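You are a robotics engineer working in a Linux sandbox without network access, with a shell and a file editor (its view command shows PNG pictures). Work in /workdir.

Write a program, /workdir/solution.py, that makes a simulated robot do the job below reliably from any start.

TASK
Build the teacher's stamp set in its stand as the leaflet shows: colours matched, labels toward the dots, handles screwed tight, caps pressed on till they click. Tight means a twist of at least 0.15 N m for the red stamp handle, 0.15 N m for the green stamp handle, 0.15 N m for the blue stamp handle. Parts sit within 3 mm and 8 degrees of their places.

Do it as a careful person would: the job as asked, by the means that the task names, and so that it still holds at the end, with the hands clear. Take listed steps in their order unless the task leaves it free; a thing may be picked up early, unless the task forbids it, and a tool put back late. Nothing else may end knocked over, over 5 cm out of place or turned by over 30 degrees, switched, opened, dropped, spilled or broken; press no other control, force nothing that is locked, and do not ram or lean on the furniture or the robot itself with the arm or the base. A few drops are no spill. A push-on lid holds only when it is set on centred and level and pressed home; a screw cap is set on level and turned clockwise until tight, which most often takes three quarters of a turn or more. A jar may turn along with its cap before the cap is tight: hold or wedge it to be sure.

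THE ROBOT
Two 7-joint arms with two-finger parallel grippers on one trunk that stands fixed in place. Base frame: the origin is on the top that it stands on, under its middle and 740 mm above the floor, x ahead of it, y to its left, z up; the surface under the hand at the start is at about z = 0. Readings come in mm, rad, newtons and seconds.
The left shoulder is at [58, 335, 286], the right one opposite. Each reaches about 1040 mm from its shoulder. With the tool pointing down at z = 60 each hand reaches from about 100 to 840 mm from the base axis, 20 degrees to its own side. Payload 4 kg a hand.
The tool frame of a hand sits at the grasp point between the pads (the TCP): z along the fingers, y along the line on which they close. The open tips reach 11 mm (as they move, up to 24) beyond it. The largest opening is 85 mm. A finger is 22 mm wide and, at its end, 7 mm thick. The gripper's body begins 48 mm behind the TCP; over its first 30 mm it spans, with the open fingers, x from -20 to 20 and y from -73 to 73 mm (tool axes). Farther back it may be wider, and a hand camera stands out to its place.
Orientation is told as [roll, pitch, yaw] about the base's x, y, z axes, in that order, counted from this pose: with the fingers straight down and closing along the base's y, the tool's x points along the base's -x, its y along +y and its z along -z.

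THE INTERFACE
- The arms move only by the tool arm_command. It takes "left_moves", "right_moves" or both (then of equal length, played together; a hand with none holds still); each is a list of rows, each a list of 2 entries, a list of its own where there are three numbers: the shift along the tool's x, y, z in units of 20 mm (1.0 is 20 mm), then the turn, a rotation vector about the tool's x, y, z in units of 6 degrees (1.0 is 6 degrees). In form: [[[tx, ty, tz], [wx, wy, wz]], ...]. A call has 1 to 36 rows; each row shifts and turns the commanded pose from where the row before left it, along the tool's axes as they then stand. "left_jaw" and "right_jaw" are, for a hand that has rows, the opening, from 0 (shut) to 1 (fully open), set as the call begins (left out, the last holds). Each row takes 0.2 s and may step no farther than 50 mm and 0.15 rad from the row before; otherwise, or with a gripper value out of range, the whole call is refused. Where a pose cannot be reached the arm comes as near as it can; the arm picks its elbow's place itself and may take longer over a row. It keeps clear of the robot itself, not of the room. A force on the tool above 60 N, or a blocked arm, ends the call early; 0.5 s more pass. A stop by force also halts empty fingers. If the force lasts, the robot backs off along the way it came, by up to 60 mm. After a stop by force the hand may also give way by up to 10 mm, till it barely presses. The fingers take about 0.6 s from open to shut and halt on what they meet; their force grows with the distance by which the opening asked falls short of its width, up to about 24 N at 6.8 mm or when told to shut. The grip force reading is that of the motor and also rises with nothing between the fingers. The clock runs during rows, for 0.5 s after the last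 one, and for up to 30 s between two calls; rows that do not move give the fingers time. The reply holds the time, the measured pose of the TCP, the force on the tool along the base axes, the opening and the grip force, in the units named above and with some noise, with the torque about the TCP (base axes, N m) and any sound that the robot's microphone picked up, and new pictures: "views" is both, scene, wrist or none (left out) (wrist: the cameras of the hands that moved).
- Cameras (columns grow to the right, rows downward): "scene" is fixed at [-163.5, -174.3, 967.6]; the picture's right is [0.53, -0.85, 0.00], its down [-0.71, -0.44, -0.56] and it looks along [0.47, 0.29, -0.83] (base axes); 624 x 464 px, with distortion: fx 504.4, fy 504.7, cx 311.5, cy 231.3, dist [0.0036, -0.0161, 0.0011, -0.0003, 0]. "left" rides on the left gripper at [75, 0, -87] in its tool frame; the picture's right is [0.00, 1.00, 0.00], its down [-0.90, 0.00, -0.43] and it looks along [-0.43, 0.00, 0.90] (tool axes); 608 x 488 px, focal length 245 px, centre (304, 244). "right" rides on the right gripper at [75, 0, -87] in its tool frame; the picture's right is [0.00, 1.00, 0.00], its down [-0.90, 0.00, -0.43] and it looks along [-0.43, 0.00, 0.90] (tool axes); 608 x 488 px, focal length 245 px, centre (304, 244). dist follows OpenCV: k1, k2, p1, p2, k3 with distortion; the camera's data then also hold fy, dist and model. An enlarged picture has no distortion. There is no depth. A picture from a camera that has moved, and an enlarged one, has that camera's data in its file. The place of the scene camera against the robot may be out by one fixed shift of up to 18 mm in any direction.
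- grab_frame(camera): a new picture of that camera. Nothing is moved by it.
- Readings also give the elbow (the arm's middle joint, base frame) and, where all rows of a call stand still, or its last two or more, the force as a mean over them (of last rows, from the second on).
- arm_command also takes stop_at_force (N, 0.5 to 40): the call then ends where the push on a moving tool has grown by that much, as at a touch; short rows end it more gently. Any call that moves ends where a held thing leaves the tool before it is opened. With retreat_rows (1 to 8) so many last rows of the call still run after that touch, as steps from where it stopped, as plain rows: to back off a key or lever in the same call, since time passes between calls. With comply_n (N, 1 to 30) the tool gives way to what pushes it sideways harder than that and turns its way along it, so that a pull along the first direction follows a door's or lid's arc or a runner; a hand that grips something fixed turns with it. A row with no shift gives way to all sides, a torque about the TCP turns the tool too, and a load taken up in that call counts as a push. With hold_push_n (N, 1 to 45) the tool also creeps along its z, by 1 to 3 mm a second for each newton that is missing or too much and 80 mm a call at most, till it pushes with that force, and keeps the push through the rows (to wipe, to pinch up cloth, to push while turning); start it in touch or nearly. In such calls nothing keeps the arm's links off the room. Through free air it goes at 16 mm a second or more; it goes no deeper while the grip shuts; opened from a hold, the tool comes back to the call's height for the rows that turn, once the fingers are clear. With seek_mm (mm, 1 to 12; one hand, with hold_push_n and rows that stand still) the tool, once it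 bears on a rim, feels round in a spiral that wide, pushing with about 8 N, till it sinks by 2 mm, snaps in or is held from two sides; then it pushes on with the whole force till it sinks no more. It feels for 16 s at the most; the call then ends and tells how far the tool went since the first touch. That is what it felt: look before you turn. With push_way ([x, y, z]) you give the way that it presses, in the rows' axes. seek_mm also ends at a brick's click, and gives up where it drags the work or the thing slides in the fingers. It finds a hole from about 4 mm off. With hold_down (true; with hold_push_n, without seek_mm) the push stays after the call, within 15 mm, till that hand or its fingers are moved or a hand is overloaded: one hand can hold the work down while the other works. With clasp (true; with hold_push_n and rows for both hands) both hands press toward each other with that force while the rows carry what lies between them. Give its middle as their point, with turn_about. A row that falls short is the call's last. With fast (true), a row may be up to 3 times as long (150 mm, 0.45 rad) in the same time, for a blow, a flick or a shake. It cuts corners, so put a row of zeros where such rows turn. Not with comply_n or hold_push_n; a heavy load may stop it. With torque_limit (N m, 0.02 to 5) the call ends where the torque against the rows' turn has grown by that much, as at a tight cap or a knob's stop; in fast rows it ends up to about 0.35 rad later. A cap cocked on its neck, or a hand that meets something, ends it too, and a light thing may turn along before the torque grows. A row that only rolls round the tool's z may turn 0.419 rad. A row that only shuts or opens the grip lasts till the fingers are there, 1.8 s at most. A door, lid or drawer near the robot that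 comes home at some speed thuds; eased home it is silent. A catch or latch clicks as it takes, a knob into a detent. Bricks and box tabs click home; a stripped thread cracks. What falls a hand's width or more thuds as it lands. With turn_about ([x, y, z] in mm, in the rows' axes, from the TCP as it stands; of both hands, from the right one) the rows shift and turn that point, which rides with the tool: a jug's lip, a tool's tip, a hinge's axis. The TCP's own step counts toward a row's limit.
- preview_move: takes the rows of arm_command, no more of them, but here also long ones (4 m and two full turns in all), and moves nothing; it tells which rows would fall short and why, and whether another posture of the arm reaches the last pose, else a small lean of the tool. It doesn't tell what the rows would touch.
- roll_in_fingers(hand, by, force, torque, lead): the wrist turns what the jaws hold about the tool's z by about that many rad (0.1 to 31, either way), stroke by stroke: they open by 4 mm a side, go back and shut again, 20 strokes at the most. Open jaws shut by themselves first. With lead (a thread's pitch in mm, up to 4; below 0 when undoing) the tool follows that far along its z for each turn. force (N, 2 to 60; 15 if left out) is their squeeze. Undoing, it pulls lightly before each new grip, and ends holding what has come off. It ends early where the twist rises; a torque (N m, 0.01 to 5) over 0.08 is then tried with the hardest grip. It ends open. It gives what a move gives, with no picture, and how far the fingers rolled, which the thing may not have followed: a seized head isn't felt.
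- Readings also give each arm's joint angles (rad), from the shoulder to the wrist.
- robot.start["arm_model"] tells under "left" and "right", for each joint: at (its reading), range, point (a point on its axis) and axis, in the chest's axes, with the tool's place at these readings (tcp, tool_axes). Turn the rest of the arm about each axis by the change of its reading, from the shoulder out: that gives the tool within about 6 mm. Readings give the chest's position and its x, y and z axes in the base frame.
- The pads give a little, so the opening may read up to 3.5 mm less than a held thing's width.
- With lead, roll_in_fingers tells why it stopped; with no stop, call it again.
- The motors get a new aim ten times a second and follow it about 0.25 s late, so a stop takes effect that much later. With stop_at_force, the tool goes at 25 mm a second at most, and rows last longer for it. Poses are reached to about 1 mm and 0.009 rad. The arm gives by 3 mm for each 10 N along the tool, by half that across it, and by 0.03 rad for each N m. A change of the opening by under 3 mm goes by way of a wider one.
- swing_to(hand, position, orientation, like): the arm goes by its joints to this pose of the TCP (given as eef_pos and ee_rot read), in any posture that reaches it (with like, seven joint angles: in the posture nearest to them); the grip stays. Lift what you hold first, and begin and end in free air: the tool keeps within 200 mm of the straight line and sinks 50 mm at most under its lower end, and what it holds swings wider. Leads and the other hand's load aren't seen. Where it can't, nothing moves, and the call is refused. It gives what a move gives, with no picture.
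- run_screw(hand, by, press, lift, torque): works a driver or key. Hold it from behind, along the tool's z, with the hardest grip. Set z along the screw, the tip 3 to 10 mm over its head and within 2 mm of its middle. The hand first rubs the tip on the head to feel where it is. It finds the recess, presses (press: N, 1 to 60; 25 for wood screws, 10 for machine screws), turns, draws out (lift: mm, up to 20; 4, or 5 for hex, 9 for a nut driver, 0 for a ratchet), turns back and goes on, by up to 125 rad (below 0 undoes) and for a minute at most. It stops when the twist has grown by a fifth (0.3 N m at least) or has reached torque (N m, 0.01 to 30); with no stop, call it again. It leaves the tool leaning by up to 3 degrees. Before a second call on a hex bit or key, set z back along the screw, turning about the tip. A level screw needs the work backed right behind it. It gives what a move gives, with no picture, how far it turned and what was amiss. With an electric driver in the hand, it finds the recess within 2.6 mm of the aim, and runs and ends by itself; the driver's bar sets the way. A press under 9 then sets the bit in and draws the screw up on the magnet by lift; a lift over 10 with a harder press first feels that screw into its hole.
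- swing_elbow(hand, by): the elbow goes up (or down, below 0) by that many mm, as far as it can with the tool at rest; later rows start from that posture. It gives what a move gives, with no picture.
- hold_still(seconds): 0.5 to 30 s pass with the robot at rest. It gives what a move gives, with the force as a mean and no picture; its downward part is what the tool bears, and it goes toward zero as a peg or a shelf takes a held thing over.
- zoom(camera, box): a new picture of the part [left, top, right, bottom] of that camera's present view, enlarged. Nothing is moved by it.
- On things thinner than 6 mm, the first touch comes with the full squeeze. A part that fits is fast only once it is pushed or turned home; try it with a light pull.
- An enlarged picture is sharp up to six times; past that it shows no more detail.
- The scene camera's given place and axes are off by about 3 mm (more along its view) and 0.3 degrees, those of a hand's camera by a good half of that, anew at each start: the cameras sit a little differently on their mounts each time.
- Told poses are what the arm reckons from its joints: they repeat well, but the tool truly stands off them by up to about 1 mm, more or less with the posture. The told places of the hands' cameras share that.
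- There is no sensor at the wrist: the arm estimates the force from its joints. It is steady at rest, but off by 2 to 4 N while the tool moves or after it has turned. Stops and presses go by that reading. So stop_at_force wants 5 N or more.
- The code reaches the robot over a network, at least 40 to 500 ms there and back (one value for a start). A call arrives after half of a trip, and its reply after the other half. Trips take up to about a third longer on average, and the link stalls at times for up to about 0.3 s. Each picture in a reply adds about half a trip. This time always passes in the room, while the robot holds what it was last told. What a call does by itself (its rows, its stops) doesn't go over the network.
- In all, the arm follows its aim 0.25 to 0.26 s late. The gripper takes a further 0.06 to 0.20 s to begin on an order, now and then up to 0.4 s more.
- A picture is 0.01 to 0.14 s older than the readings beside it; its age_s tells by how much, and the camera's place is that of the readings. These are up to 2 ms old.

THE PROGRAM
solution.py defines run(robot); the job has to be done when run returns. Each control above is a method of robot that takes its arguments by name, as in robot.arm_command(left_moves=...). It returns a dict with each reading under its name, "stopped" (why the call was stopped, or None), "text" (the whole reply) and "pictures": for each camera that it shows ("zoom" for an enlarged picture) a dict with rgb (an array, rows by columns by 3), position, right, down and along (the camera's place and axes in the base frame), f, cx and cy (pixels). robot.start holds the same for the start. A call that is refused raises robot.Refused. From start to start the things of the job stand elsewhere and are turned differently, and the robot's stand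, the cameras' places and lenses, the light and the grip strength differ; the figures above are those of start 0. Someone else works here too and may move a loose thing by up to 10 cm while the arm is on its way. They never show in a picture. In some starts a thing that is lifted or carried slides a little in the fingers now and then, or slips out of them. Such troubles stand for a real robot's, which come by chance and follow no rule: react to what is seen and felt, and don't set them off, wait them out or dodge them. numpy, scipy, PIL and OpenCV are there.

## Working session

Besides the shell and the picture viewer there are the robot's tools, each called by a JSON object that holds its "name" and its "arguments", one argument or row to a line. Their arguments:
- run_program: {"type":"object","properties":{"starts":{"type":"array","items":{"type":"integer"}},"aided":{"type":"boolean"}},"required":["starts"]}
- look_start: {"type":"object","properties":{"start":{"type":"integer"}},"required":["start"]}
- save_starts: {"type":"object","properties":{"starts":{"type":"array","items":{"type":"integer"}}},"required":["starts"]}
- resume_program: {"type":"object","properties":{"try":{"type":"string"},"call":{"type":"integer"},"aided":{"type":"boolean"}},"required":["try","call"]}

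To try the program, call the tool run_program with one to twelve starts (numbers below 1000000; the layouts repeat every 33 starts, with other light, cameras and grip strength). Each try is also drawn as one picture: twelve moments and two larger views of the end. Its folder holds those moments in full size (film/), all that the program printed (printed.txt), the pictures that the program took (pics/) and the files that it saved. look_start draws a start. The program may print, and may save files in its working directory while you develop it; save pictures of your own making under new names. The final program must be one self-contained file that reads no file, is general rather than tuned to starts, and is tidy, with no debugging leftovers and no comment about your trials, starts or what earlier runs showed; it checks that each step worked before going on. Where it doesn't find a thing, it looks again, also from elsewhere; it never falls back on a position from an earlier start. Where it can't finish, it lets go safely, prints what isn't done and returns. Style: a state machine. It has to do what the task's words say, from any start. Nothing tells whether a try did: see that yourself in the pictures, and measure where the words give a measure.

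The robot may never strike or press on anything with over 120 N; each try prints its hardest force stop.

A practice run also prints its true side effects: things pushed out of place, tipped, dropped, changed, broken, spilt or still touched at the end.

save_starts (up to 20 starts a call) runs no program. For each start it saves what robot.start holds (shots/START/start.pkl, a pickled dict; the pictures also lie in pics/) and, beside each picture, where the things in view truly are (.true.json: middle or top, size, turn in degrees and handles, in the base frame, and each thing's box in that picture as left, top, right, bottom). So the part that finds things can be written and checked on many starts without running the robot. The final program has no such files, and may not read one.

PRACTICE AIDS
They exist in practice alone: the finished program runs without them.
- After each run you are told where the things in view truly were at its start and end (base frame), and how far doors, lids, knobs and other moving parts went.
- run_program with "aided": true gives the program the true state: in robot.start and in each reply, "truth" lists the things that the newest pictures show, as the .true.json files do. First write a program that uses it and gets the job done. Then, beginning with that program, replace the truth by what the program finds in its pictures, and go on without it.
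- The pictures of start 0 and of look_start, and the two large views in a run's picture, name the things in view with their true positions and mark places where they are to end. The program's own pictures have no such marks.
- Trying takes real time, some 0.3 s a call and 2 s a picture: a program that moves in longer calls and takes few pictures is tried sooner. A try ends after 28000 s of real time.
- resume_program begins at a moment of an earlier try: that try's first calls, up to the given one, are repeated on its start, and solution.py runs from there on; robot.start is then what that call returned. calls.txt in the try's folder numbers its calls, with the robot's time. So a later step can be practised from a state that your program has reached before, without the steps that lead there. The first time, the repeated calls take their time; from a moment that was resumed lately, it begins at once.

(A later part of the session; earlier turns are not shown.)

```bash
cd /workdir; ps aux | grep snap | head; cat snap.py; cat src/70_plan.py
```

```text
agent    10204  0.0  0.0   4320  2668 ?        S    23:35   0:00 grep snap
"""snap.py run call -> v/snap_<run>_<call>.pkl with plain data of the job's state; load(path) rebuilds a Job with the current main.py"""
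import sys,pickle,numpy as np
def save(d,calls):
    import replay,importlib.util
    spec=importlib.util.spec_from_file_location('old',d+'/solution.py'); m=importlib.util.module_from_spec(spec); sys.modules['old']=m; spec.loader.exec_module(m)
    fake=replay.Fake(d,10**9); job=m.Job(fake); state=job.survey; calls=sorted(calls)
    while state and calls:
        if fake.i>=calls[0] and state.__name__ not in ('next_part',):
            w=job.world; nm=lambda p:(p.colour,p.kind.name)
            data=dict(d=d,i=fake.i,state=state.__name__,part=nm(job.part),lying=job.lying,clutter=job.clutter,grip=job.grip,goal=job.goal,arm=job.arm.side,
              world=dict(stand=w.stand,edges=w.edges,seen=w.seen,table=w.table,inland=w.inland),placed=[nm(p) for p in w.placed],
              hints=[(h.colour,h.point,h.areas,h.kind and h.kind.name,h.visits) for h in w.hints],rests={a.side:T for a,T in job.planner.rests.items()},
              arms={a.side:dict(pose=a.pose,aim=a.aim,opening=a.opening,joints=a.joints,elbow=a.elbow,fix=a.camera.fix,tables=a.camera.tables) for a in job.arms})
            f=f"v/snap_{d.split('/')[-1]}_{calls.pop(0)}.pkl"; pickle.dump(data,open(f,'wb')); print(f,state.__name__,job.part,flush=True)
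            continue
        state=(m.HOOK(job,state) or state)()
def load(f):
    import main as m,replay
    s=pickle.load(open(f,'rb')); job=m.Job(replay.Fake(s['d'],0)); K={k.name:k for k in (m.DIE,m.MOUNT,m.HANDLE,m.CAP,m.PAD)}; P=lambda t:m.Part(t[0],K[t[1]])
    job.world.__dict__.update(s['world']); job.world.leaflet=m.Leaflet(job.world.edges[job.world.edges[:,2]>40]); job.world.placed=[P(t) for t in s['placed']]
    job.world.hints=[m.Hint(c,p,a,K.get(k),v) for c,p,a,k,v in s['hints']]
    for a in job.arms:
        d=dict(s['arms'][a.side]); a.camera.fix=d.pop('fix'); a.camera.tables=d.pop('tables'); a.__dict__.update(d); job.planner.rests[a]=s['rests'][a.side]
        if a.side==s['arm']: job.arm=a
    job.part=P(s['part']); job.lying,job.clutter,job.grip,job.goal=s['lying'],s['clutter'],s['grip'],s['goal']
    return job
if __name__=='__main__': save(sys.argv[1],[int(a) for a in sys.argv[2:]])


# ---------------------------------------------------------------------------------------------------- planning

CRUISE = 72.0
FREE_AIR = 430.0
BACK_OFF = 45.0
MOST_LEAN = np.radians(56.0)
TWISTS = np.linspace(-2.1, 2.1, 9)
BOWS = [(0, 0, 0), (0, 0, 70), (0, 0, 150), (-110, 0, 0), (0, 110, 0), (0, -110, 0), (110, 0, 0), (0, 0, 250),
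        (-110, 0, 150), (0, 110, 150), (0, -110, 150), (110, 0, 150), (0, -200, 80), (0, 200, 80), (0, 0, 330)]


def cheapest(options, extra_cost):
    """Yields costs and options from the cheapest on; the extra cost of an option is worked out only where needed."""
    heap = [(cost, n, False, option) for n, (cost, option) in enumerate(options) if np.isfinite(cost)]
    heapq.heapify(heap)
    while heap:
        cost, n, complete, option = heapq.heappop(heap)
        if complete:
            yield cost, option
        elif np.isfinite(more := extra_cost(option)):
            heapq.heappush(heap, (cost + more, n, True, option))


def hand_boxes(opening, load=None, slack=0.0, backward=0.0):
    """The room that a hand needs, also while it opens by some slack and backs off; load is points in the tool frame."""
    boxes = np.array(finger_boxes(opening + slack) + BODY_BOXES, float)
    boxes[:, 1, 2] += np.where(boxes[:, 1, 2] > -30.0, tip_reach(opening) - tip_reach(opening + slack), 0.0)
    boxes[0, 0, 1], boxes[4, 1, 1] = opening / 2, -opening / 2
    boxes[boxes[:, 1, 2] < 0.0] += [[-4.0], [4.0]]
    boxes[:, 0, 2] -= backward
    return boxes if load is None else np.vstack([boxes, [[load.min(axis=0), load.max(axis=0)]]])


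def lowest(T, boxes):
    return T[2, 3] + np.minimum(boxes[:, 0] * T[2, :3], boxes[:, 1] * T[2, :3]).sum(axis=1).min()


def gap_to_line(obstacles, start, end):
    offsets, line = obstacles[:, :3] - start, end - start
    share = np.clip(offsets @ line / (line @ line), 0.0, 1.0)
    return (np.linalg.norm(offsets - share[:, None] * line, axis=1) - obstacles[:, 3]).min(initial=1000.0)


def forearm_room(wrist, elbow, obstacles):
    return gap_to_line(obstacles[obstacles[:, 2] > 50.0], wrist, elbow) - LINK_RADIUS - 4.0


def room(arm, T, boxes, obstacles):
    """The least gap between obstacles and a hand with its wrist and forearm, the elbow being raised."""
    local = apply(inverse(T), obstacles[:, :3])
    reach = obstacles[:, 3:] + 30.0
    near = ((local > boxes[:, 0].min(axis=0) - reach) & (local < boxes[:, 1].max(axis=0) + reach)).all(axis=1)
    out = np.maximum(boxes[:, 0] - local[near, None], local[near, None] - boxes[:, 1])
    gaps = np.linalg.norm(np.maximum(out, 0.0), axis=2) + np.minimum(out.max(axis=2), 0.0) - obstacles[near, 3:]
    wrist = arm.wrist_of(T)
    return min([gaps.min(initial=30.0)] + [forearm_room(wrist, end, obstacles)
                                           for end in (T[:3, 3] - 170.0 * T[:3, 2], arm.elbow_of(T))])


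def crowding(free, least, ample):
    """The cost of a gap."""
    return np.inf if free < least else 1.5 * max(0.0, ample - free) / ample


class Planner:
    """Chooses ways, viewpoints, grasps and places that the arms reach and that keep clear of everything."""

    def __init__(self, world, arms):
        self.world, self.arms = world, arms
        self.rests = {}
        self.chance = np.random.default_rng(1)

    def other(self, arm):
        return self.arms[1 - self.arms.index(arm)]

    def own_body(self, arm, as_it_stands=False):
        """The robot itself as an obstacle for an arm, with the other arm at rest or as it stands."""
        other = self.other(arm)
        T = other.pose if as_it_stands else self.rests[other]
        wrist, elbow = other.wrist_of(T), other.elbow_of(T)
        limbs = [rod(other.shoulder, elbow, 62.0), rod(elbow, wrist, 60.0), rod(wrist, T[:3, 3], 60.0),
                 balls(apply(T, [(75, 0, -110), (0, 45, -50), (0, -45, -50)]), 50.0)]
        columns = [rod(each.shoulder * [1, 1, 0], each.shoulder + 10.0 * UP, LINK_RADIUS + 5.0) for each in self.arms]
        return np.vstack([MAST] + limbs + columns)

    def surroundings(self, arm, as_it_stands=False):
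        return np.vstack([self.world.obstacles(), self.own_body(arm, as_it_stands)])

    def over_table(self, arm, T):
        """Whether the table goes on beyond a station, so that no wall is near."""
        outward = (T[1, 3] - arm.shoulder[1]) * arm.inward < 0.0
        return self.world.is_table(T[:3, 3] + ([0.0, -140.0 * arm.inward, 0.0] if outward else [140.0, 0.0, 0.0]), 90.0)

    def awkwardness(self, arm, T):
        """The cost of reaching out over the table's rim, where a wall may be, or close by the mast."""
        inside, wrist = self.world.inside_rim, arm.wrist_of(T)
        overhang = max(0.0, 60.0 - inside(wrist), 20.0 - inside(apply(T, arm.camera.mount[:3, 3])))
        return overhang / 30.0 + max(0.0, 70.0 - forearm_room(wrist, arm.elbow_of(T), MAST)) / 35.0

    def choose_rests(self):
        for arm in self.arms:
            stations = [arm.station(np.radians(bearing), 390.0, 380.0, -np.pi / 2) for bearing in (-45, -25, -5, 10)]
            self.rests[arm] = next((T for T in stations if self.over_table(arm, T)), stations[-1])

    def lifted(self, T, boxes):
        """A pose raised above all loose things, and near the stand above the parts in it."""
        world, floor = self.world, CRUISE
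        if world.placed and world.on_stand(T[:3, 3], 130.0):
            floor = max(part.kind.seat + part.kind.points[:, 2].max() for part in world.placed) + 12.0
        return shifted(T, UP * max(0.0, max(floor, CRUISE) - lowest(T, boxes)))

    def bowed(self, arm, goal, bow, boxes):
        start = self.lifted(arm.aim, boxes)
        return [start] + [self.lifted(T, boxes) for T in arm.sweep(start, goal, np.array(bow, float))[:-1]] + [goal]

    def route(self, arm, goal, load=None, onward=()):
        """A clear way to a goal from which the arm can go on through some poses, or None."""
        boxes, obstacles = hand_boxes(arm.opening, load), self.surroundings(arm, as_it_stands=True)
        least = min([14.0] + [room(arm, T, boxes, obstacles) - 3.0 for T in (self.lifted(arm.aim, boxes), goal)])
        paths = (self.bowed(arm, goal, bow, boxes) for bow in BOWS)
        clear = (path for path in paths if all(room(arm, T, boxes, obstacles) >= least for T in path))
        return next((path for path in itertools.islice(clear, 3) if arm.in_reach(path + list(onward))), None)

    def escape(self, arm, load):
        """The roomiest way that an arm can take up into the free air, with any lean and twist; or None."""
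        boxes, things, body = hand_boxes(arm.opening, load), self.world.obstacles(), self.own_body(arm, True)
        options = []
        for bow in 10 * BOWS:
            bearing, radius, twist, lean = self.chance.uniform((0.0, 330.0, -2.0, 0.0), (0.8, 520.0, 2.0, 0.9))
            path = self.bowed(arm, arm.station(bearing, radius, FREE_AIR, twist, lean), bow, boxes)
            gaps = np.array([[room(arm, T, boxes, obstacles) for obstacles in (things, body)] for T in path])
            if gaps[:, 0].min() >= min(4.0, gaps[0, 0] - 3.0):
                options.append((np.square(np.maximum(20.0 - gaps, 0.0)).sum() + len(path), path))
        options.sort(key=lambda option: option[0])
        return next((path for _, path in options[:60] if arm.in_reach(path)), None)

    def steady_steps(self, arm, path):
        """For how many poses of a path the elbow stays high, clear of things, and off the walls beside the table."""
        obstacles = self.surroundings(arm, as_it_stands=True)
        for count, (T, elbow) in enumerate(zip(path, arm.chain.elbows(arm.joints, path))):
            walled = (arm.shoulder[1] - elbow[1]) * arm.inward > 20.0 and self.world.inside_rim(elbow) < 40.0
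            risky = walled or forearm_room(arm.wrist_of(T), elbow, obstacles) < 40.0
            if np.linalg.norm(elbow - arm.elbow_of(T)) > (45.0 if risky else 150.0):
                return count
        return len(path)

    def viewpoints(self, point, arms, slant, whim, wish=lambda arm, T: 0.0):
        """Arms and poses that show a point, at a slant (a tangent) from the tool's axis toward the fingers."""
        boxes, obstacles = hand_boxes(FULL_OPENING), {arm: self.surroundings(arm) for arm in arms}
        leans = [np.zeros(3)] + [size * np.array([np.cos(a), np.sin(a), 0.0])
                                 for size in (0.3, 0.6, 0.85) for a in np.arange(8) * np.pi / 4]
        options = []
        for arm, distance, lean, twist in itertools.product(arms, (230.0, 310.0, 410.0), leans, TWISTS):
            cost = distance / 130.0 + 2.5 * np.linalg.norm(lean) + 0.1 * abs(twist) + self.chance.uniform(0.0, whim)
            options.append((cost + 0.15 * abs(twist - arm.present_twist()), (arm, distance, lean, twist)))

        def placed(arm, distance, lean, twist):
            T = arm.joined(point + (distance - 87.0) * turn(lean) @ UP, lean, twist)
            offset = arm.camera.mount[:3, 3] + distance * np.array([-slant, 0.0, 1.0])
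            return pose(point - T[:3, :3] @ offset, T[:3, :3])

        def extra_cost(option):
            arm, T = option[0], placed(*option)
            cost = wish(arm, T) + self.awkwardness(arm, T) + sum(arm.strain(corner) for corner in triangle(T)) / 3
            if not np.isfinite(cost) or self.lifted(T, boxes)[2, 3] > T[2, 3]:
                return np.inf
            eye = apply(T, arm.camera.mount[:3, 3])
            sight = gap_to_line(obstacles[arm], eye, point + 70.0 * unit(eye - point))
            free = min(room(arm, corner, boxes, obstacles[arm]) for corner in triangle(T))
            return cost + crowding(free, 10.0, 25.0) + crowding(sight, 15.0, 45.0)

        return ((option[0], placed(*option)) for _, option in cheapest(options, extra_cost))

    def fitting(self, arm, part, frame, width):
        """The cost and the pose in which an arm best sets a part into its place; frame is the tool in the part."""
        boxes, obstacles = hand_boxes(width, slack=8.0), self.surroundings(arm)
        obstacles = obstacles[obstacles[:, 2] > STAND_TOP + 10.0]
        options = []
        for k in range(part.kind.turns):
            goal = part.place(self.world.stand) @ pose(rotation=yawed(2 * np.pi * k / part.kind.turns))
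            T = goal @ frame
            cost = arm.strain(T) + arm.strain(shifted(T, 100.0 * UP)) + 0.1 * abs(arm.split(T)[1])
            options.append((cost + self.awkwardness(arm, T), goal))
        return next(cheapest(options, lambda goal: crowding(room(arm, goal @ frame, boxes, obstacles), 0.0, 8.0)),
                    (np.inf, None))

    def nudges(self, point):
        """Arms, and ways for their shut fingers, that push the end of the leaflet away from a point."""
        tips, way = self.world.leaflet.stroke(point)
        options = []
        for arm, twist in itertools.product(self.arms, TWISTS):
            rotation = arm.joined(tips[0], swing(-UP, way), twist)[:3, :3]
            path = [backed(pose(tip, rotation), tip_reach(0.0)) for tip in tips]
            free = min(room(arm, T, hand_boxes(0.0), self.surroundings(arm)) for T in (path[0], path[-1]))
            cost = max(arm.strain(T) + self.awkwardness(arm, T) for T in path) + crowding(free, 8.0, 18.0)
            options.append((cost, (arm, path)))
        return [option for _, option in cheapest(options, lambda _: 0.0)]

    def spots(self, arm, part, grip):
        """Poses on the bare table for a held part, those first from which it is best taken again."""
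        world, kind = self.world, part.kind
        free = world.table & ~world.on_stand(MAP, 10.0)
        for hint in world.hints:
            free &= np.linalg.norm(MAP[..., :2] - hint.point[:2], axis=-1) > 30.0
        radii = ndimage.distance_transform_edt(ndimage.binary_closing(free))[::3, ::3] * MAP_CELL
        place, tool_up = part.place(world.stand)[:3, 3], -grip[2, :3]
        side = unit(tool_up * [1, 1, 0]) if kind.round else np.sign(tool_up) * np.eye(3)[np.abs(tool_up[:2]).argmax()]
        ups = [UP] if tool_up[2] > np.cos(MOST_LEAN + 0.1) else [side]
        options = []
        for spot, radius in zip(MAP[::3, ::3][radii > 35.0], radii[radii > 35.0]):
            cost = (max(0.0, 70.0 - radius) / 30.0 + max(0.0, 200.0 - spot[0]) / 80.0
                    + np.linalg.norm(spot - place) / 300.0
                    + min([3.0] + [each.strain_above(spot) + each.strain_above(place) for each in self.arms]))
            for up, yaw in itertools.product(ups, np.arange(12) * np.pi / 6):
                options.append((cost + self.chance.uniform(0.0, 2.0), (spot, yawed(yaw) @ turn(swing(up, UP)))))
        clutter = world.edges[world.edges[:, 2] > 6.0]
        grasping, boxes = Grasping(self, part, clutter), hand_boxes(arm.opening, slack=12.0, backward=BACK_OFF)

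        def placed(spot, rotation):
            return pose(spot - (rotation @ kind.middle) * [1, 1, 0] - UP * (kind.points @ rotation[2]).min(), rotation)

        def extra_cost(option):
            T = placed(*option) @ inverse(grip)
            cost = arm.strain(T) + arm.strain(shifted(T, 90.0 * UP)) + 0.2 * gap(T, arm.pose)[1]
            if np.isfinite(cost):
                cost += self.awkwardness(arm, T) + crowding(room(arm, T, boxes, grasping.obstacles[arm]), 3.0, 15.0)
            return cost

        rated = []
        for cost, option in itertools.islice(cheapest(options, extra_cost), 60):
            next_cost, _ = next(grasping.grasps(placed(*option), arm, 0.0, coarse=True), (20.0, None))
            rated.append((0.5 * cost + next_cost, placed(*option)))
        return [P for _, P in sorted(rated, key=lambda result: result[0])]


@dataclass(eq=False)
class Grasp:
    arm: Arm
    frame: np.ndarray  # the tool's pose in the part's frame
    width: float
    slack: float       # how much wider the fingers open
    azimuth: float
    pitch: float


class Grasping:
    """Rates the ways to take a part from among some clutter."""

    def __init__(self, planner, part, clutter):
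        self.planner, self.part = planner, part
        self.things = np.vstack([planner.world.obstacles(), balls(clutter, 0.0)])
        self.obstacles = {arm: np.vstack([self.things, planner.own_body(arm)]) for arm in planner.arms}
        self.fittings = {}

    def grasp(self, arm, azimuth, pitch, shy, aside, slack=7.0):
        kind = self.part.kind
        azimuth = azimuth if kind.round else np.pi / 2 * round(azimuth / (np.pi / 2))
        return Grasp(arm, kind.held_at(azimuth, pitch, shy, aside), kind.width(azimuth), slack, azimuth, pitch)

    def options(self, P, active, whim, coarse):
        kind, planner = self.part.kind, self.planner
        azimuths = np.arange(4) * np.pi / 2
        if kind.round:
            azimuths = np.arctan2(P[2, 1], P[2, 0]) + (azimuths if coarse else np.arange(24) * np.pi / 12)
        shies = (0.0, 2.0) if kind is DIE else (0.0, 2.0, 4.0)
        manners = [(shies[-1], 0.0, 14.0)] if coarse else list(itertools.product(shies, (0.0, -6.0, 6.0), (14.0, 7.0)))
        for azimuth, pitch in itertools.product(azimuths, np.radians(np.arange(-135, 136, 15))):
            rotation = (P @ kind.held_at(azimuth, pitch))[:3, :3]
            lean = np.arccos(np.clip(-rotation[2, 2], -1.0, 1.0))
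            if lean < MOST_LEAN and abs(rotation[2, 1]) < 0.6:
                regrasps = np.ceil(abs(pitch) / (2 * MOST_LEAN) + 0.5) if abs(pitch) > 0.01 else 0.0
                cost = 1.5 * lean + 2.0 * abs(rotation[2, 1]) + 4.0 * regrasps + (abs(pitch) if regrasps == 1 else 0.0)
                for arm, (shy, aside, slack) in itertools.product(planner.arms, manners):
                    extra = 0.25 * shy + 0.15 * abs(aside) + 0.4 * (slack < 10.0) + 0.3 * (arm is not active)
                    yield (cost + extra + planner.chance.uniform(0.0, whim),
                           self.grasp(arm, azimuth, pitch, shy, aside, slack))

    def ground(self, P):
        """The height of what the part lies on."""
        return max(0.0, apply(P, self.part.kind.points)[:, 2].min()) if abs(np.sin(2 * tilt_of(P))) < 0.2 else 0.0

    def approach(self, P, grasp):
        """The tool's pose at a grasp, and the one above it from which it comes."""
        T = P @ grasp.frame
        return T, self.planner.lifted(backed(T, BACK_OFF), hand_boxes(grasp.width, slack=grasp.slack))

    def free(self, P, grasp, obstacles):
        return min(room(grasp.arm, T, hand_boxes(grasp.width, slack=grasp.slack, backward=backward), obstacles)
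                   for T, backward in zip(self.approach(P, grasp), (BACK_OFF, 0.0)))

    def extra_cost(self, P, grasp):
        planner, kind, arm = self.planner, self.part.kind, grasp.arm
        T, high = self.approach(P, grasp)
        cost = arm.strain(T) + arm.strain(high)
        if not np.isfinite(cost) or lowest(T, hand_boxes(grasp.width, slack=grasp.slack)) < self.ground(P) + 1.5:
            return np.inf
        free = self.free(P, grasp, self.obstacles[arm])
        cost += crowding(free, -4.0, 9.0) + (free < 0.5) * (9.0 - 2.0 * free) + planner.awkwardness(arm, T)
        if np.isfinite(cost) and abs(grasp.pitch) < 0.01:
            key = arm, 0.0 if kind.round else grasp.azimuth
            if key not in self.fittings:
                self.fittings[key] = planner.fitting(arm, self.part, grasp.frame, grasp.width)[0]
            cost += min(self.fittings[key], 4.0)
        return cost

    def grasps(self, P, active, whim, coarse=False):
        """Costs and grasps of the part at a pose, the best first: those that set it in at once before the others."""
        given = set()
        for cost, grasp in cheapest(self.options(P, active, whim, coarse), lambda grasp: self.extra_cost(P, grasp)):
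            if (grasp.arm, grasp.azimuth, grasp.pitch) not in given:
                given.add((grasp.arm, grasp.azimuth, grasp.pitch))
                yield cost, grasp

    def snug_grasp(self, P, arm):
        """The cost and the grasp, of any lean and turn, that best fits into a tight spot."""
        planner, ground = self.planner, self.ground(P)
        body, margin = planner.own_body(arm), planner.chance.uniform(-2.0, 6.0)

        def cost(x):
            grasp = self.grasp(arm, *x)
            T, high = self.approach(P, grasp)
            faults = [np.cos(MOST_LEAN + 0.08) + T[2, 2], abs(T[2, 1]) - 0.35,
                      min(arm.strain(T) + arm.strain(high), 5.1) - 5.0,
                      0.05 * (ground + 1.5 - lowest(T, hand_boxes(grasp.width, slack=grasp.slack)))]
            if max(faults) > 0.0:
                return 200.0 + np.maximum(faults, 0.0).sum()
            tightness = [6.0 - self.free(P, grasp, self.things), margin - self.free(P, grasp, body)]
            return (np.maximum(tightness, 0.0) @ [0.6, 2.0] + np.abs(x[2:]) @ [0.2, 0.1]
                    + 0.5 * arm.strain(T) + planner.awkwardness(arm, T))

        bounds = [(-4.0, 4.0), (-2.6, 2.6), (0.0, min(self.part.kind.bite - 1.0, 5.0)), (-7.0, 7.0)]
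        best = differential_evolution(cost, bounds, strategy="rand1bin", maxiter=60, popsize=16, mutation=(0.3, 0.8),
                                      recombination=0.9, tol=0.0, seed=planner.chance, polish=False)
        return best.fun, self.grasp(arm, *best.x)

    def choices(self, P, active, failed):
        """The grasps to try in turn, after so many picks have failed."""
        if failed % 4 < 3:
            yield from (grasp for _, grasp in itertools.islice(self.grasps(P, active, 0.8 * failed), 16))
        for cost, grasp in sorted((self.snug_grasp(P, arm) for arm in self.planner.arms), key=lambda result: result[0]):
            if cost < 20.0 and self.free(P, grasp, self.things) > -2.0:
                yield grasp


def triangle(T):
    """Three poses around one, for stereo."""
    return [T @ pose(offset) for offset in ((-36.0, 0.0, 0.0), (22.0, -34.0, 0.0), (22.0, 34.0, 0.0))]
```

```bash
cd /workdir; sed -n 1,300p src/80_job.py
```

```text
# ----------------------------------------------------------------------------------------------------- the job

STEPS = [Part(colour, kind) for kind in (DIE, MOUNT, HANDLE, CAP) for colour in ("blue", "green", "red")]
STEPS.append(Part("purple", PAD))
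STATIONS = [(10, 380.0, 1), (55, 380.0, -1)]  # bearing in degrees, radius, and looking outward (1) or inward (-1)
FAR_STATIONS = [(10, 590.0, -1), (-35, 380.0, -1)]
SURVEY_HEIGHT = 345.0
HOVERS = [(-35.0, 75.0), (-50.0, 110.0), (0.0, 95.0), (25.0, 150.0)]  # beside and above a place
TOUCH = 7.0          # N
TIGHT = 0.3          # N m; twice what is asked for, since the wrist's reading is rough
PECKS = [np.zeros(3)] + [yawed(k * np.pi / 3) @ [1.9, 0.0, 0.0] for k in (0, 3, 1, 4, 2, 5)]
LEAST_THREAD = 12.0  # rad; a handle that sticks sooner sits askew
MOST_SURVEYS = 3     # for each part
MOST_RESEATS = 4
MOST_ATTEMPTS = 20


class Job:
    """The state machine. Each state is a method that gives the next state, or None at the end."""

    def __init__(self, robot):
        self.robot = robot
        self.arms = [Arm(robot, "right"), Arm(robot, "left")]
        self.world = World()
        self.planner = Planner(self.world, self.arms)
        self.arm = None      # the arm at work
        self.part = None     # the part at hand
        self.lying = None    # its pose where it was found
        self.unread = False  # whether it is a mount whose label has yet to be found
        self.up = UP         # the way that its top pointed when it was last let go
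        self.clutter = None  # points of the things around it
        self.grip = None     # its pose in the tool frame while it is held
        self.goal = None     # the pose that it is to take in the stand
        self.fastened = []   # the handles that went tight and the caps that clicked
        self.barred = 0      # how often in a row no way was found
        self.doubts = []
        self.tries = Counter()

    def run(self):
        state = self.survey
        while state:
            try:
                state = state()
            except self.robot.Refused as refusal:
                self.doubts.append(f"the robot refused a call ({refusal})")
                state = self.report if state == self.finish else self.finish

    # Moves and looks that the states share

    def count(self, what):
        """Counts a try at something for the part at hand. Gives how many went before."""
        self.tries[self.part, what] += 1
        return self.tries[self.part, what] - 1

    def load(self):
        return None if self.grip is None else apply(self.grip, self.part.kind.points)

    def held(self):
        return self.arm.pose @ self.grip

    def follow(self, path, onward=()):
        """Goes along a way, if there is one, and raises the elbow where it would sag. True if the hand got there."""
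        arm = self.arm
        while path:
            steady = max(self.planner.steady_steps(arm, path + list(onward)), 2)
            if not arm.move(path[:steady], still=1):
                return False
            if steady < len(path) + len(onward):
                arm.raise_elbow()
            path = path[steady:]
        return path is not None

    def travel(self, goal, onward=()):
        """Goes by a clear way to a pose from which some more can be reached. A cornered arm starts again from rest."""
        path = self.planner.route(self.arm, goal, self.load(), onward)
        self.barred = 0 if path else self.barred + 1
        if self.barred == (1 if self.arm.wound > 1.2 else 4):
            self.rest()
            path = self.planner.route(self.arm, goal, self.load(), onward)
        return self.follow(path, onward)

    def rest(self):
        """Takes the arm to rest in its usual posture; where no plain way leads there, through the free air above."""
        arm, planner, goal = self.arm, self.planner, self.planner.rests[self.arm]
        for _ in range(3):
            free = self.follow(planner.route(arm, goal, self.load())) or self.follow(planner.escape(arm, self.load()))
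            if free and arm.wound > 1.0:
                arm.unwind(goal)
            if gap(arm.pose, goal)[0] < 10.0:
                break

    def use(self, arm):
        """Sends the other arm to rest before an arm begins."""
        if self.arm not in (None, arm):
            self.rest()
        self.arm = arm

    def withdraw(self, rise=0.0):
        """Up by some mm, back along the fingers, and up out of everything; where the mast bars that, away from it."""
        arm = self.arm
        outward, boxes, paths = unit(arm.aim[:3, 3] * [1, 1, 0]), hand_boxes(arm.opening, self.load()), []
        for up, out in ((rise, 0.0), (0.0, 0.0), (0.0, 25.0), (0.0, 70.0)):
            low = shifted(backed(arm.aim, BACK_OFF), up * UP + out * outward)
            paths.append([shifted(arm.aim, up * UP), low, self.planner.lifted(low, boxes)])
        arm.move(next((path for path in paths if arm.in_reach(path)), paths[1]), still=1)

    def let_go(self):
        self.arm.set_fingers(min(self.arm.opening + 10.0, FULL_OPENING))
        self.grip = None
        self.withdraw()

    def visit(self, point, slant, whim, wish=lambda arm, T: 0.0, onward=lambda T: [T]):
        """Goes where an empty hand sees a point. Gives the poses that it can go on through, or None."""
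        def cost(arm, T):
            return 0.6 * (arm is not self.arm) + wish(arm, T)

        for arm, T in itertools.islice(self.planner.viewpoints(point, self.arms, slant, whim, cost), 8):
            self.use(arm)
            if self.travel(onward(T)[0], onward(T)[1:]):
                arm.set_fingers(FULL_OPENING)
                return onward(T)
        return None

    def stereo(self, poses, at=None, reach=0.0):
        views = [self.arm.look(at, reach)]
        for T in poses[1:]:
            self.arm.move([T], still=1)
            views.append(self.arm.look(at, reach))
        return views

    def covers(self, view, stand):
        """What hides the stand: the parts in it and the one in the hand."""
        held = [] if self.grip is None else [apply(view.tool, 1.1 * self.load())]
        return self.world.placed_solids(stand) + held

    def seek_stand(self, views, middle, reach):
        """Seeks the stand within a reach of a point. False if no turn of it fits clearly best."""
        guesses = guess_stands(views, middle, reach)
        results = [fit_stand(views, guess, self.covers, (9.0, 6.0, 4.0)) for guess in guesses]
        (stand, best), (_, second) = sorted(results, key=lambda result: -result[1])[:2]
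        if best > max(0.5, second + 0.08):
            self.world.stand = stand
        return best > max(0.5, second + 0.08)

    def track_stand(self, view):
        """Measures the stand closely, and seeks it nearby if it was moved. False if it isn't found."""
        world = self.world
        for least in (0.85, 0.7):
            stand, share = fit_stand([view], world.stand, self.covers, (7.0, 4.0, 2.0, 1.5), give=1.5)
            if share > least:
                world.stand = stand
                return True
            if not self.seek_stand([view], world.stand[:2, 3], 170.0):
                break
        return False

    def measure_grip(self):
        """Measures how the part lies between the fingers. False if the picture doesn't show it clearly."""
        view = self.arm.look(apply(self.held(), self.part.kind.middle), 44.0)
        T, share = trace_held(view, self.part, view.tool @ self.grip)
        if share > 0.55:
            self.grip = inverse(view.tool) @ T
        return share > 0.55

    def sits_straight(self):
        """Whether the part is so held that nearly upright fingers can set it in."""
        kind = self.part.kind
        tips = lowest(inverse(self.grip), np.array(finger_boxes(self.arm.opening))) - (kind.waist - kind.bite)
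        return self.grip[2, 2] < -np.cos(0.14) and abs(apply(self.grip, kind.waist * UP)[0]) < 9.0 and tips > -1.8

    def lost(self):
        """Whether the part has left the fingers; if so, it is to be sought below them."""
        arm = self.arm
        if arm.opening > np.ptp(self.load()[:, 1]) - 7.0:
            return False
        self.world.expect(self.part, arm.pose[:3, 3] * [1, 1, 0] + 12.0 * UP)
        self.grip = None
        self.withdraw()
        return True

    def lower(self, T, depth):
        """Lowers the held part to just above a pose of the tool, then feels on down by some mm at most."""
        arm = self.arm
        if arm.move([T], stop_at_force=TOUCH):
            aside = (T[:3, 3] - arm.pose[:3, 3]) * [1, 1, 0]
            path = [shifted(arm.aim, aside - down * UP) for down in (2.0, depth)]
            arm.move(path, step=min(depth / 14.0, 3.0), stop_at_force=TOUCH)

    def look_at_label(self, part, T, whim):
        """Looks at a long side of a mount at a pose. Gives the side of its label, or 0."""
        middle = apply(T, MOUNT.middle)

        def frontal(arm, tool):
            return 12.0 * max(0.0, 0.4 - abs(unit(apply(tool, arm.camera.mount[:3, 3]) - middle) @ T[:3, 1]))

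        if not self.visit(middle, 0.5, whim, frontal):
            return 0
        view = self.arm.look(middle, 45.0)
        T, share = retrace(view, part, T)
        return label_side(view, part, T) if share > 0.5 else 0

    def seen_in_place(self, part):
        """Whether pictures from where the hand is, or from elsewhere, show a part in its place."""
        world, kind = self.world, part.kind
        for look in range(4):
            middle = apply(part.place(world.stand), kind.middle)
            near = np.linalg.norm((self.arm.pose[:3, 3] - middle)[:2]) < 40.0 and not look
            if near or self.visit(middle, 0.3, 1.5 * look):
                self.arm.set_fingers(FULL_OPENING)
                if self.track_stand(self.arm.look()):
                    place = part.place(world.stand)
                    view = self.arm.look(apply(place, kind.middle), 48.0)
                    T, share = trace([view], part, place, [1.5, 1.5, 0.2, 1e-5, 1e-5, 0.05], (3.0, 1.5, 0.8),
                                     sunk=max(0.0, STAND_TOP - kind.seat))
                    distance, angle = gap(T, place)
                    if share > 0.5 and distance < 2.5 and (kind.round or angle < 0.12):
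                        return True
        return False

    # States

    def survey(self):
        """Looks over the whole table for the stand, the obstacles and the parts."""
        world, planner = self.world, self.planner
        before = self.tries["survey"]
        self.tries["survey"] += 1
        if self.count("survey") == MOST_SURVEYS:
            return self.finish
        world.hints = [hint for hint in world.hints if hint.kind and not hint.visits]
        if not before:
            for arm in self.arms:
                arm.move([shifted(arm.aim, UP * max(0.0, SURVEY_HEIGHT - arm.aim[2, 3]))])
                planner.rests[arm] = arm.station(np.radians(10), 380.0, SURVEY_HEIGHT, 0.0)
            for self.arm in self.arms:
                self.rest()
        views, twist = [], (np.pi / 2, -np.pi / 2, 0.0, 0.8)[before % 4]
        for arm in self.arms[::-1]:
            for bearing, radius, way in STATIONS + FAR_STATIONS:
                T = arm.station(np.radians(bearing), radius, SURVEY_HEIGHT, way * twist)
                if (bearing, radius, way) in STATIONS or planner.over_table(arm, T):
                    self.use(arm)
                    if self.travel(triangle(T)[0], triangle(T)[1:]):
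                        arm.set_fingers(FULL_OPENING)
                        station = self.stereo(triangle(T))
                        arm.camera.tables += [table_colour(view.rgb) for view in station]
                        world.add_station(station)
                        views.append(station[0])
        planner.choose_rests()
        for self.arm in self.arms:
            self.rest()
        if not views or not self.seek_stand(views, (400.0, 0.0), 560.0):
            return self.survey
        return self.find if self.part else self.calibrate

    def calibrate(self):
        """Rolls each hand above the stand, to learn where its camera truly sits."""
        world = self.world
        for arm in self.arms[::-1]:
            self.use(arm)
            views, obstacles = [], self.planner.surroundings(arm)
            for twist, height in ((-2.0, 230.0), (-0.7, 170.0), (0.7, 230.0), (2.0, 170.0)):
                poses = [arm.joined(world.stand[:3, 3] + (height + more) * UP, np.zeros(3), arm.inward * twist)
                         for more in (0, 60, 120)]
                clear = [T for T in poses
                         if np.isfinite(arm.strain(T)) and room(arm, T, hand_boxes(FULL_OPENING), obstacles) > 15.0]
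                if clear and self.travel(clear[0]):
                    views.append(arm.look())
            if len(views) >= 3:
                widths = (9.0, 6.0, 4.0, 3.0, 2.0, 1.5)
                stand, share = fit_stand(views, world.stand, self.covers, widths, camera=arm.camera)
                if share > 0.65:
                    world.stand = stand
                else:
                    arm.camera.fix = np.eye(4)
        return self.next_part

    def next_part(self):
        left = [part for part in STEPS if part not in self.world.placed]
        self.part, self.up = left[0] if left else None, UP
        return self.find if left else self.inspect

    def find(self):
        """Looks closely at the likeliest place of the part, and measures it and what lies around it."""
        world, part = self.world, self.part
        hint = world.best_hint(part)
        if hint is None:
            return self.survey
        hint.visits += 1
        if self.arm.wound > 1.6:
            self.rest()
        place = part.place(world.stand)[:3, 3]

        def handiness(arm, _):
            return (min(arm.strain_above(hint.point), 2.0) + 0.5 * min(arm.strain_above(place), 2.0)
                    + np.linalg.norm(hint.point - arm.shoulder) / 400.0)

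        slant = 0.25 if part.kind is HANDLE else 0.1
        poses = self.visit(hint.point, slant, 1.5 * (hint.visits - 1), handiness, triangle)
```

```bash
cd /workdir; sed -n 300,580p src/80_job.py
```

```text
        poses = self.visit(hint.point, slant, 1.5 * (hint.visits - 1), handiness, triangle)
        if poses is None:
            return self.find
        views = self.stereo(poses, hint.point, 100.0)
        best = world.best_sighting(views, part, self.up)
        if best is None:
            hint.kind = None if hint.kind is part.kind else hint.kind
            world.add_hints(self.arm.look())
            return self.find
        if best.share < 0.7 and self.count("faint") % 3 < 2:
            return self.find
        best.hint.visits = 0
        self.lying = settled(views, part, best.pose, best.share)
        pixels, points = edge_points(views, 135.0)
        own = views[0].drawn([apply(self.lying, solid) for solid in part.kind.solids], 7)
        self.clutter = thinned(points[~own[pixels[:, 1], pixels[:, 0]] & (points[:, 2] > 2.5)], 3.0, 6)
        if self.count("pick") == MOST_ATTEMPTS:
            return self.finish
        self.unread = part.kind is MOUNT
        return self.read_label if self.unread and tilt_of(self.lying) < 0.8 else self.pick

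    def read_label(self):
        """Puts the label on the -y side of the mount's frame, as in the stand's; an unread mount is moved first."""
        side = self.look_at_label(self.part, self.lying, 1.5 * self.tries[self.part, "unread label"])
        if side > 0:
            self.lying = self.lying @ pose(rotation=yawed(np.pi))
        self.unread = not side
        return self.pick if side or self.count("unread label") % 2 else self.find

    def pick(self):
        """Takes the part up."""
        part, middle = self.part, apply(self.lying, self.part.kind.middle)
        grasping = Grasping(self.planner, part, self.clutter)
        for grasp in grasping.choices(self.lying, self.arm, self.tries[part, "failed pick"]):
            self.use(grasp.arm)
            self.arm.set_fingers(grasp.width + grasp.slack)
            T, high = grasping.approach(self.lying, grasp)
            if self.travel(high, [backed(T, BACK_OFF), T]):
                break
        else:
            barred = self.count("failed pick") and self.world.leaflet.is_near(middle)
            return self.make_room if barred and not self.tries["nudge"] else self.find
        arm = self.arm
        now, share = retrace(arm.look(middle, 50.0), part, self.lying)
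        if share < 0.5:
            self.count("failed pick")
            return self.find
        T = shifted(T, (apply(now, part.kind.middle) - middle) * [1, 1, 0.5])
        arm.move([backed(T, BACK_OFF)], still=2)
        arm.move([T], stop_at_force=TOUCH)
        if gap(arm.pose, T)[0] < 3.5:
            arm.set_fingers(0.0)
            if -4.5 < arm.opening - grasp.width < 2.5:
                self.world.take(part, middle)
                self.grip = inverse(grasp.frame)
                self.withdraw(14.0)
                return self.check_grip
            arm.set_fingers(grasp.width + grasp.slack)
        self.withdraw()
        self.count("failed pick")
        return self.find

    def make_room(self):
        """Eases the leaflet away from a part that it bars: once only, so that it stays near its place."""
        for arm, path in self.planner.nudges(self.lying[:3, 3])[:6]:
            self.use(arm)
            arm.set_fingers(0.0)
            if self.travel(path[0], path[1:]):
                self.tries["nudge"] += 1
                arm.move(path[1:], stop_at_force=2.0 * TOUCH)
                self.withdraw()
                self.rest()
                self.world.edges = self.world.edges[:0]
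                return self.survey
        return self.find

    def check_grip(self):
        if self.lost():
            return self.find
        self.measure_grip()
        return self.carry if self.sits_straight() and not self.unread else self.set_down

    def set_down(self):
        """Puts the held part on the bare table, to take it again in a better way."""
        arm, part = self.arm, self.part
        for spot in self.planner.spots(arm, part, self.grip)[:24] + [self.lying]:
            T = spot @ inverse(self.grip)
            high = self.planner.lifted(T, hand_boxes(arm.opening, self.load()))
            arrived = self.travel(high, [T, backed(T, BACK_OFF)])
            if self.lost():
                return self.find
            if arrived:
                break
        else:
            return self.finish
        self.measure_grip()
        T = spot @ inverse(self.grip)
        arm.move([pose([*T[:2, 3], arm.aim[2, 3]], T[:3, :3])])
        self.lower(shifted(T, 6.0 * UP), 16.0)
        self.world.expect(part, apply(self.held(), part.kind.middle))
        self.up = self.held()[:3, 2]
        self.let_go()
        return self.audit if self.tries.pop((part, "misfit"), 0) else self.find

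    def audit(self):
        """Where a part would not go into its place, checks the loose part that it was to go on."""
        beneath = [part for part in self.world.placed if part.colour == self.part.colour]
        if not beneath or beneath[-1] in self.fastened:
            return self.find
        self.part = beneath[-1]
        self.world.placed.remove(self.part)
        return self.verify

    def carry(self):
        """Brings the part above its place, and measures the stand and the grip there."""
        arm, part, world, planner = self.arm, self.part, self.world, self.planner
        before = self.count("carry") % 5
        _, goal = planner.fitting(arm, part, inverse(self.grip), arm.opening)
        if goal is None or before == 4:
            return self.set_down
        T, local, stand = goal @ inverse(self.grip), inverse(world.stand) @ goal, world.stand
        boxes = hand_boxes(arm.opening, self.load())
        for aside, rise in HOVERS[before:] + HOVERS[:before]:
            hover = planner.lifted(shifted(T @ pose([aside, 0.0, 0.0]), rise * UP), boxes)
            clear = room(arm, hover, boxes, planner.surroundings(arm)) > 10.0
            arrived = clear and self.travel(hover, [shifted(T, rise * UP), T])
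            if self.lost():
                return self.find
            if arrived:
                break
        else:
            return self.set_down
        if not self.track_stand(arm.look()) or gap(stand, world.stand)[0] > 10.0 or not self.measure_grip():
            return self.carry
        self.goal = world.stand @ local
        return self.set_in if self.sits_straight() else self.set_down

    def set_in(self):
        """Lowers the part into its place. On a rim it feels round; a cap would drag the stamp, so it pecks instead."""
        arm, kind = self.arm, self.part.kind
        T = shifted(self.goal @ inverse(self.grip), UP * (kind.entry + 6.0 - kind.seat))
        arm.heard = []
        arm.move([pose([*T[:2, 3], arm.aim[2, 3]], T[:3, :3])])

        def height():
            return self.held()[2, 3] - self.world.stand[2, 3]

        for offset in PECKS if kind is CAP else PECKS[:2]:
            if self.lost():
                return self.find
            self.lower(shifted(T, offset), kind.entry + 12.0 - kind.rest)
            if kind.rest - 3.0 < height() < kind.entry + 3.0:
                arm.move(still=5, hold_push_n=6.0)
            if kind is CAP and arm.heard_click():
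                return self.press
            if kind.rest + 2.5 < height() < kind.entry + 3.0 and kind is not CAP:
                arm.move(still=5, hold_push_n=9.0, seek_mm=3.0)
            if not kind.entry - 2.5 < height() < kind.entry + 3.0:
                break
            arm.move([shifted(arm.aim, 12.0 * UP)])
        if self.lost():
            return self.find
        if not kind.seat - 2.5 < height() < (kind.entry - 1.5 if kind is HANDLE else kind.rest + 2.5):
            self.count("misfit")
            self.withdraw(14.0)
            return self.carry
        return self.screw if kind is HANDLE else self.press if kind is CAP else self.release

    def screw(self):
        """Turns the handle down its stud until it is tight."""
        arm = self.arm
        foot = apply(arm.pose, self.grip[:3, 3] * [1, 0, 1])
        arm.set_fingers(arm.opening + 10.0)
        self.grip = None
        height = self.world.stand[2, 3] + HANDLE.rest + HANDLE.held_at(0.0, 0.0)[2, 3]
        arm.move([arm.joined([*foot[:2], height], np.zeros(3), arm.present_twist())], still=1)
        rolled = 0.0
        for _ in range(4):
            rolled += arm.roll(24.0, force=20.0, torque=TIGHT, lead=1.0)
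            if arm.stopped or rolled > 36.0:
                break
        if "twist" not in arm.stopped or rolled < LEAST_THREAD:
            return self.unscrew
        self.fastened.append(self.part)
        self.withdraw()
        return self.verify

    def unscrew(self):
        """Takes a handle that did not go tight off its stud again."""
        arm = self.arm
        arm.roll(-24.0, force=20.0, lead=-1.0)
        arm.set_fingers(0.0)
        self.grip = inverse(HANDLE.held_at(0.0, 0.0))
        self.count("misfit")
        self.withdraw(14.0)
        return self.check_grip

    def press(self):
        """Pushes the cap on until it clicks: between the fingers, and failing that with their tips."""
        arm = self.arm
        for push in (16.0, 22.0):
            if not arm.heard_click():
                arm.move(still=6, hold_push_n=push)
        top = apply(self.held(), CAP.points[:, 2].max() * UP)
        self.let_go()
        if not arm.heard_click():
            T = arm.joined([*top[:2], self.goal[2, 3] + 12.0 + tip_reach(0.0)], np.zeros(3), arm.present_twist())
            arm.move([shifted(T, 30.0 * UP)], opening=0.0, still=4)
            self.lower(shifted(T, 8.0 * UP), 14.0)
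            arm.move(still=8, hold_push_n=28.0)
            self.withdraw()
        if arm.heard_click():
            self.fastened.append(self.part)
        return self.verify

    def release(self):
        self.let_go()
        return self.verify

    def verify(self):
        """Checks in pictures that the part is in its place, and a mount's label toward its dot."""
        world, part = self.world, self.part
        if part not in world.placed:
            world.placed.append(part)
        good = self.seen_in_place(part)
        if good and part.kind is MOUNT:
            sides = (self.look_at_label(part, part.place(world.stand), 1.5 * look) for look in range(3))
            good = next((side for side in sides if side), -1) < 0
        if not good and part in self.fastened:
            return self.reseat
        if not good:
            world.placed.remove(part)
            world.expect(part, apply(part.place(world.stand), part.kind.middle))
        return self.next_part

    def reseat(self):
        """Centres a stamp that leans in its pocket between the fingers, across or along it, and lowers it home."""
        before = self.count("reseat")
        if before >= MOST_RESEATS:
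            return self.next_part
        knob = Part(self.part.colour, HANDLE).place(self.world.stand)
        poses = [knob @ HANDLE.held_at((before + more) * np.pi / 2, 0.0, 4.0) for more in (0, 2)]
        arm, T = min(itertools.product(self.arms, poses), key=lambda option: option[0].strain(option[1]))
        self.use(arm)
        arm.set_fingers(72.0)
        if self.travel(self.planner.lifted(shifted(T, 50.0 * UP), hand_boxes(72.0)), [T]):
            if arm.move([T], stop_at_force=TOUCH):
                for opening in (58.0, 44.0, 30.0, 0.0):
                    arm.set_fingers(opening)
                self.lower(shifted(T, 4.0 * UP), 18.0)
                arm.move(still=5, hold_push_n=9.0, seek_mm=3.0)
            self.let_go()
        return self.verify

    def inspect(self):
        """Looks once more at the top of each stamp."""
        caps = [part for part in STEPS if part.kind is CAP]
        askew = [cap for cap in caps if not self.seen_in_place(cap)]
        for self.part in askew:
            if self.tries[self.part, "reseat"] < MOST_RESEATS:
                return self.reseat
        self.doubts += [f"the {cap} did not click" for cap in caps if cap not in self.fastened]
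        self.doubts += [f"the {cap.colour} stamp is not seen upright in its pocket" for cap in askew]
        return self.finish

    def finish(self):
        """Sets down what is still held, and takes the hand clear."""
        if self.grip is not None:
            self.lower(self.arm.aim, 400.0)
            self.let_go()
        if self.arm:
            self.rest()
        return self.report

    def report(self):
        undone = [f"the {part} is not in its place" for part in STEPS if part not in self.world.placed] + self.doubts
        print("Not done: " + "; ".join(undone) + "." if undone else "The stamp set is built.")


def run(robot):
    Job(robot).run()
```

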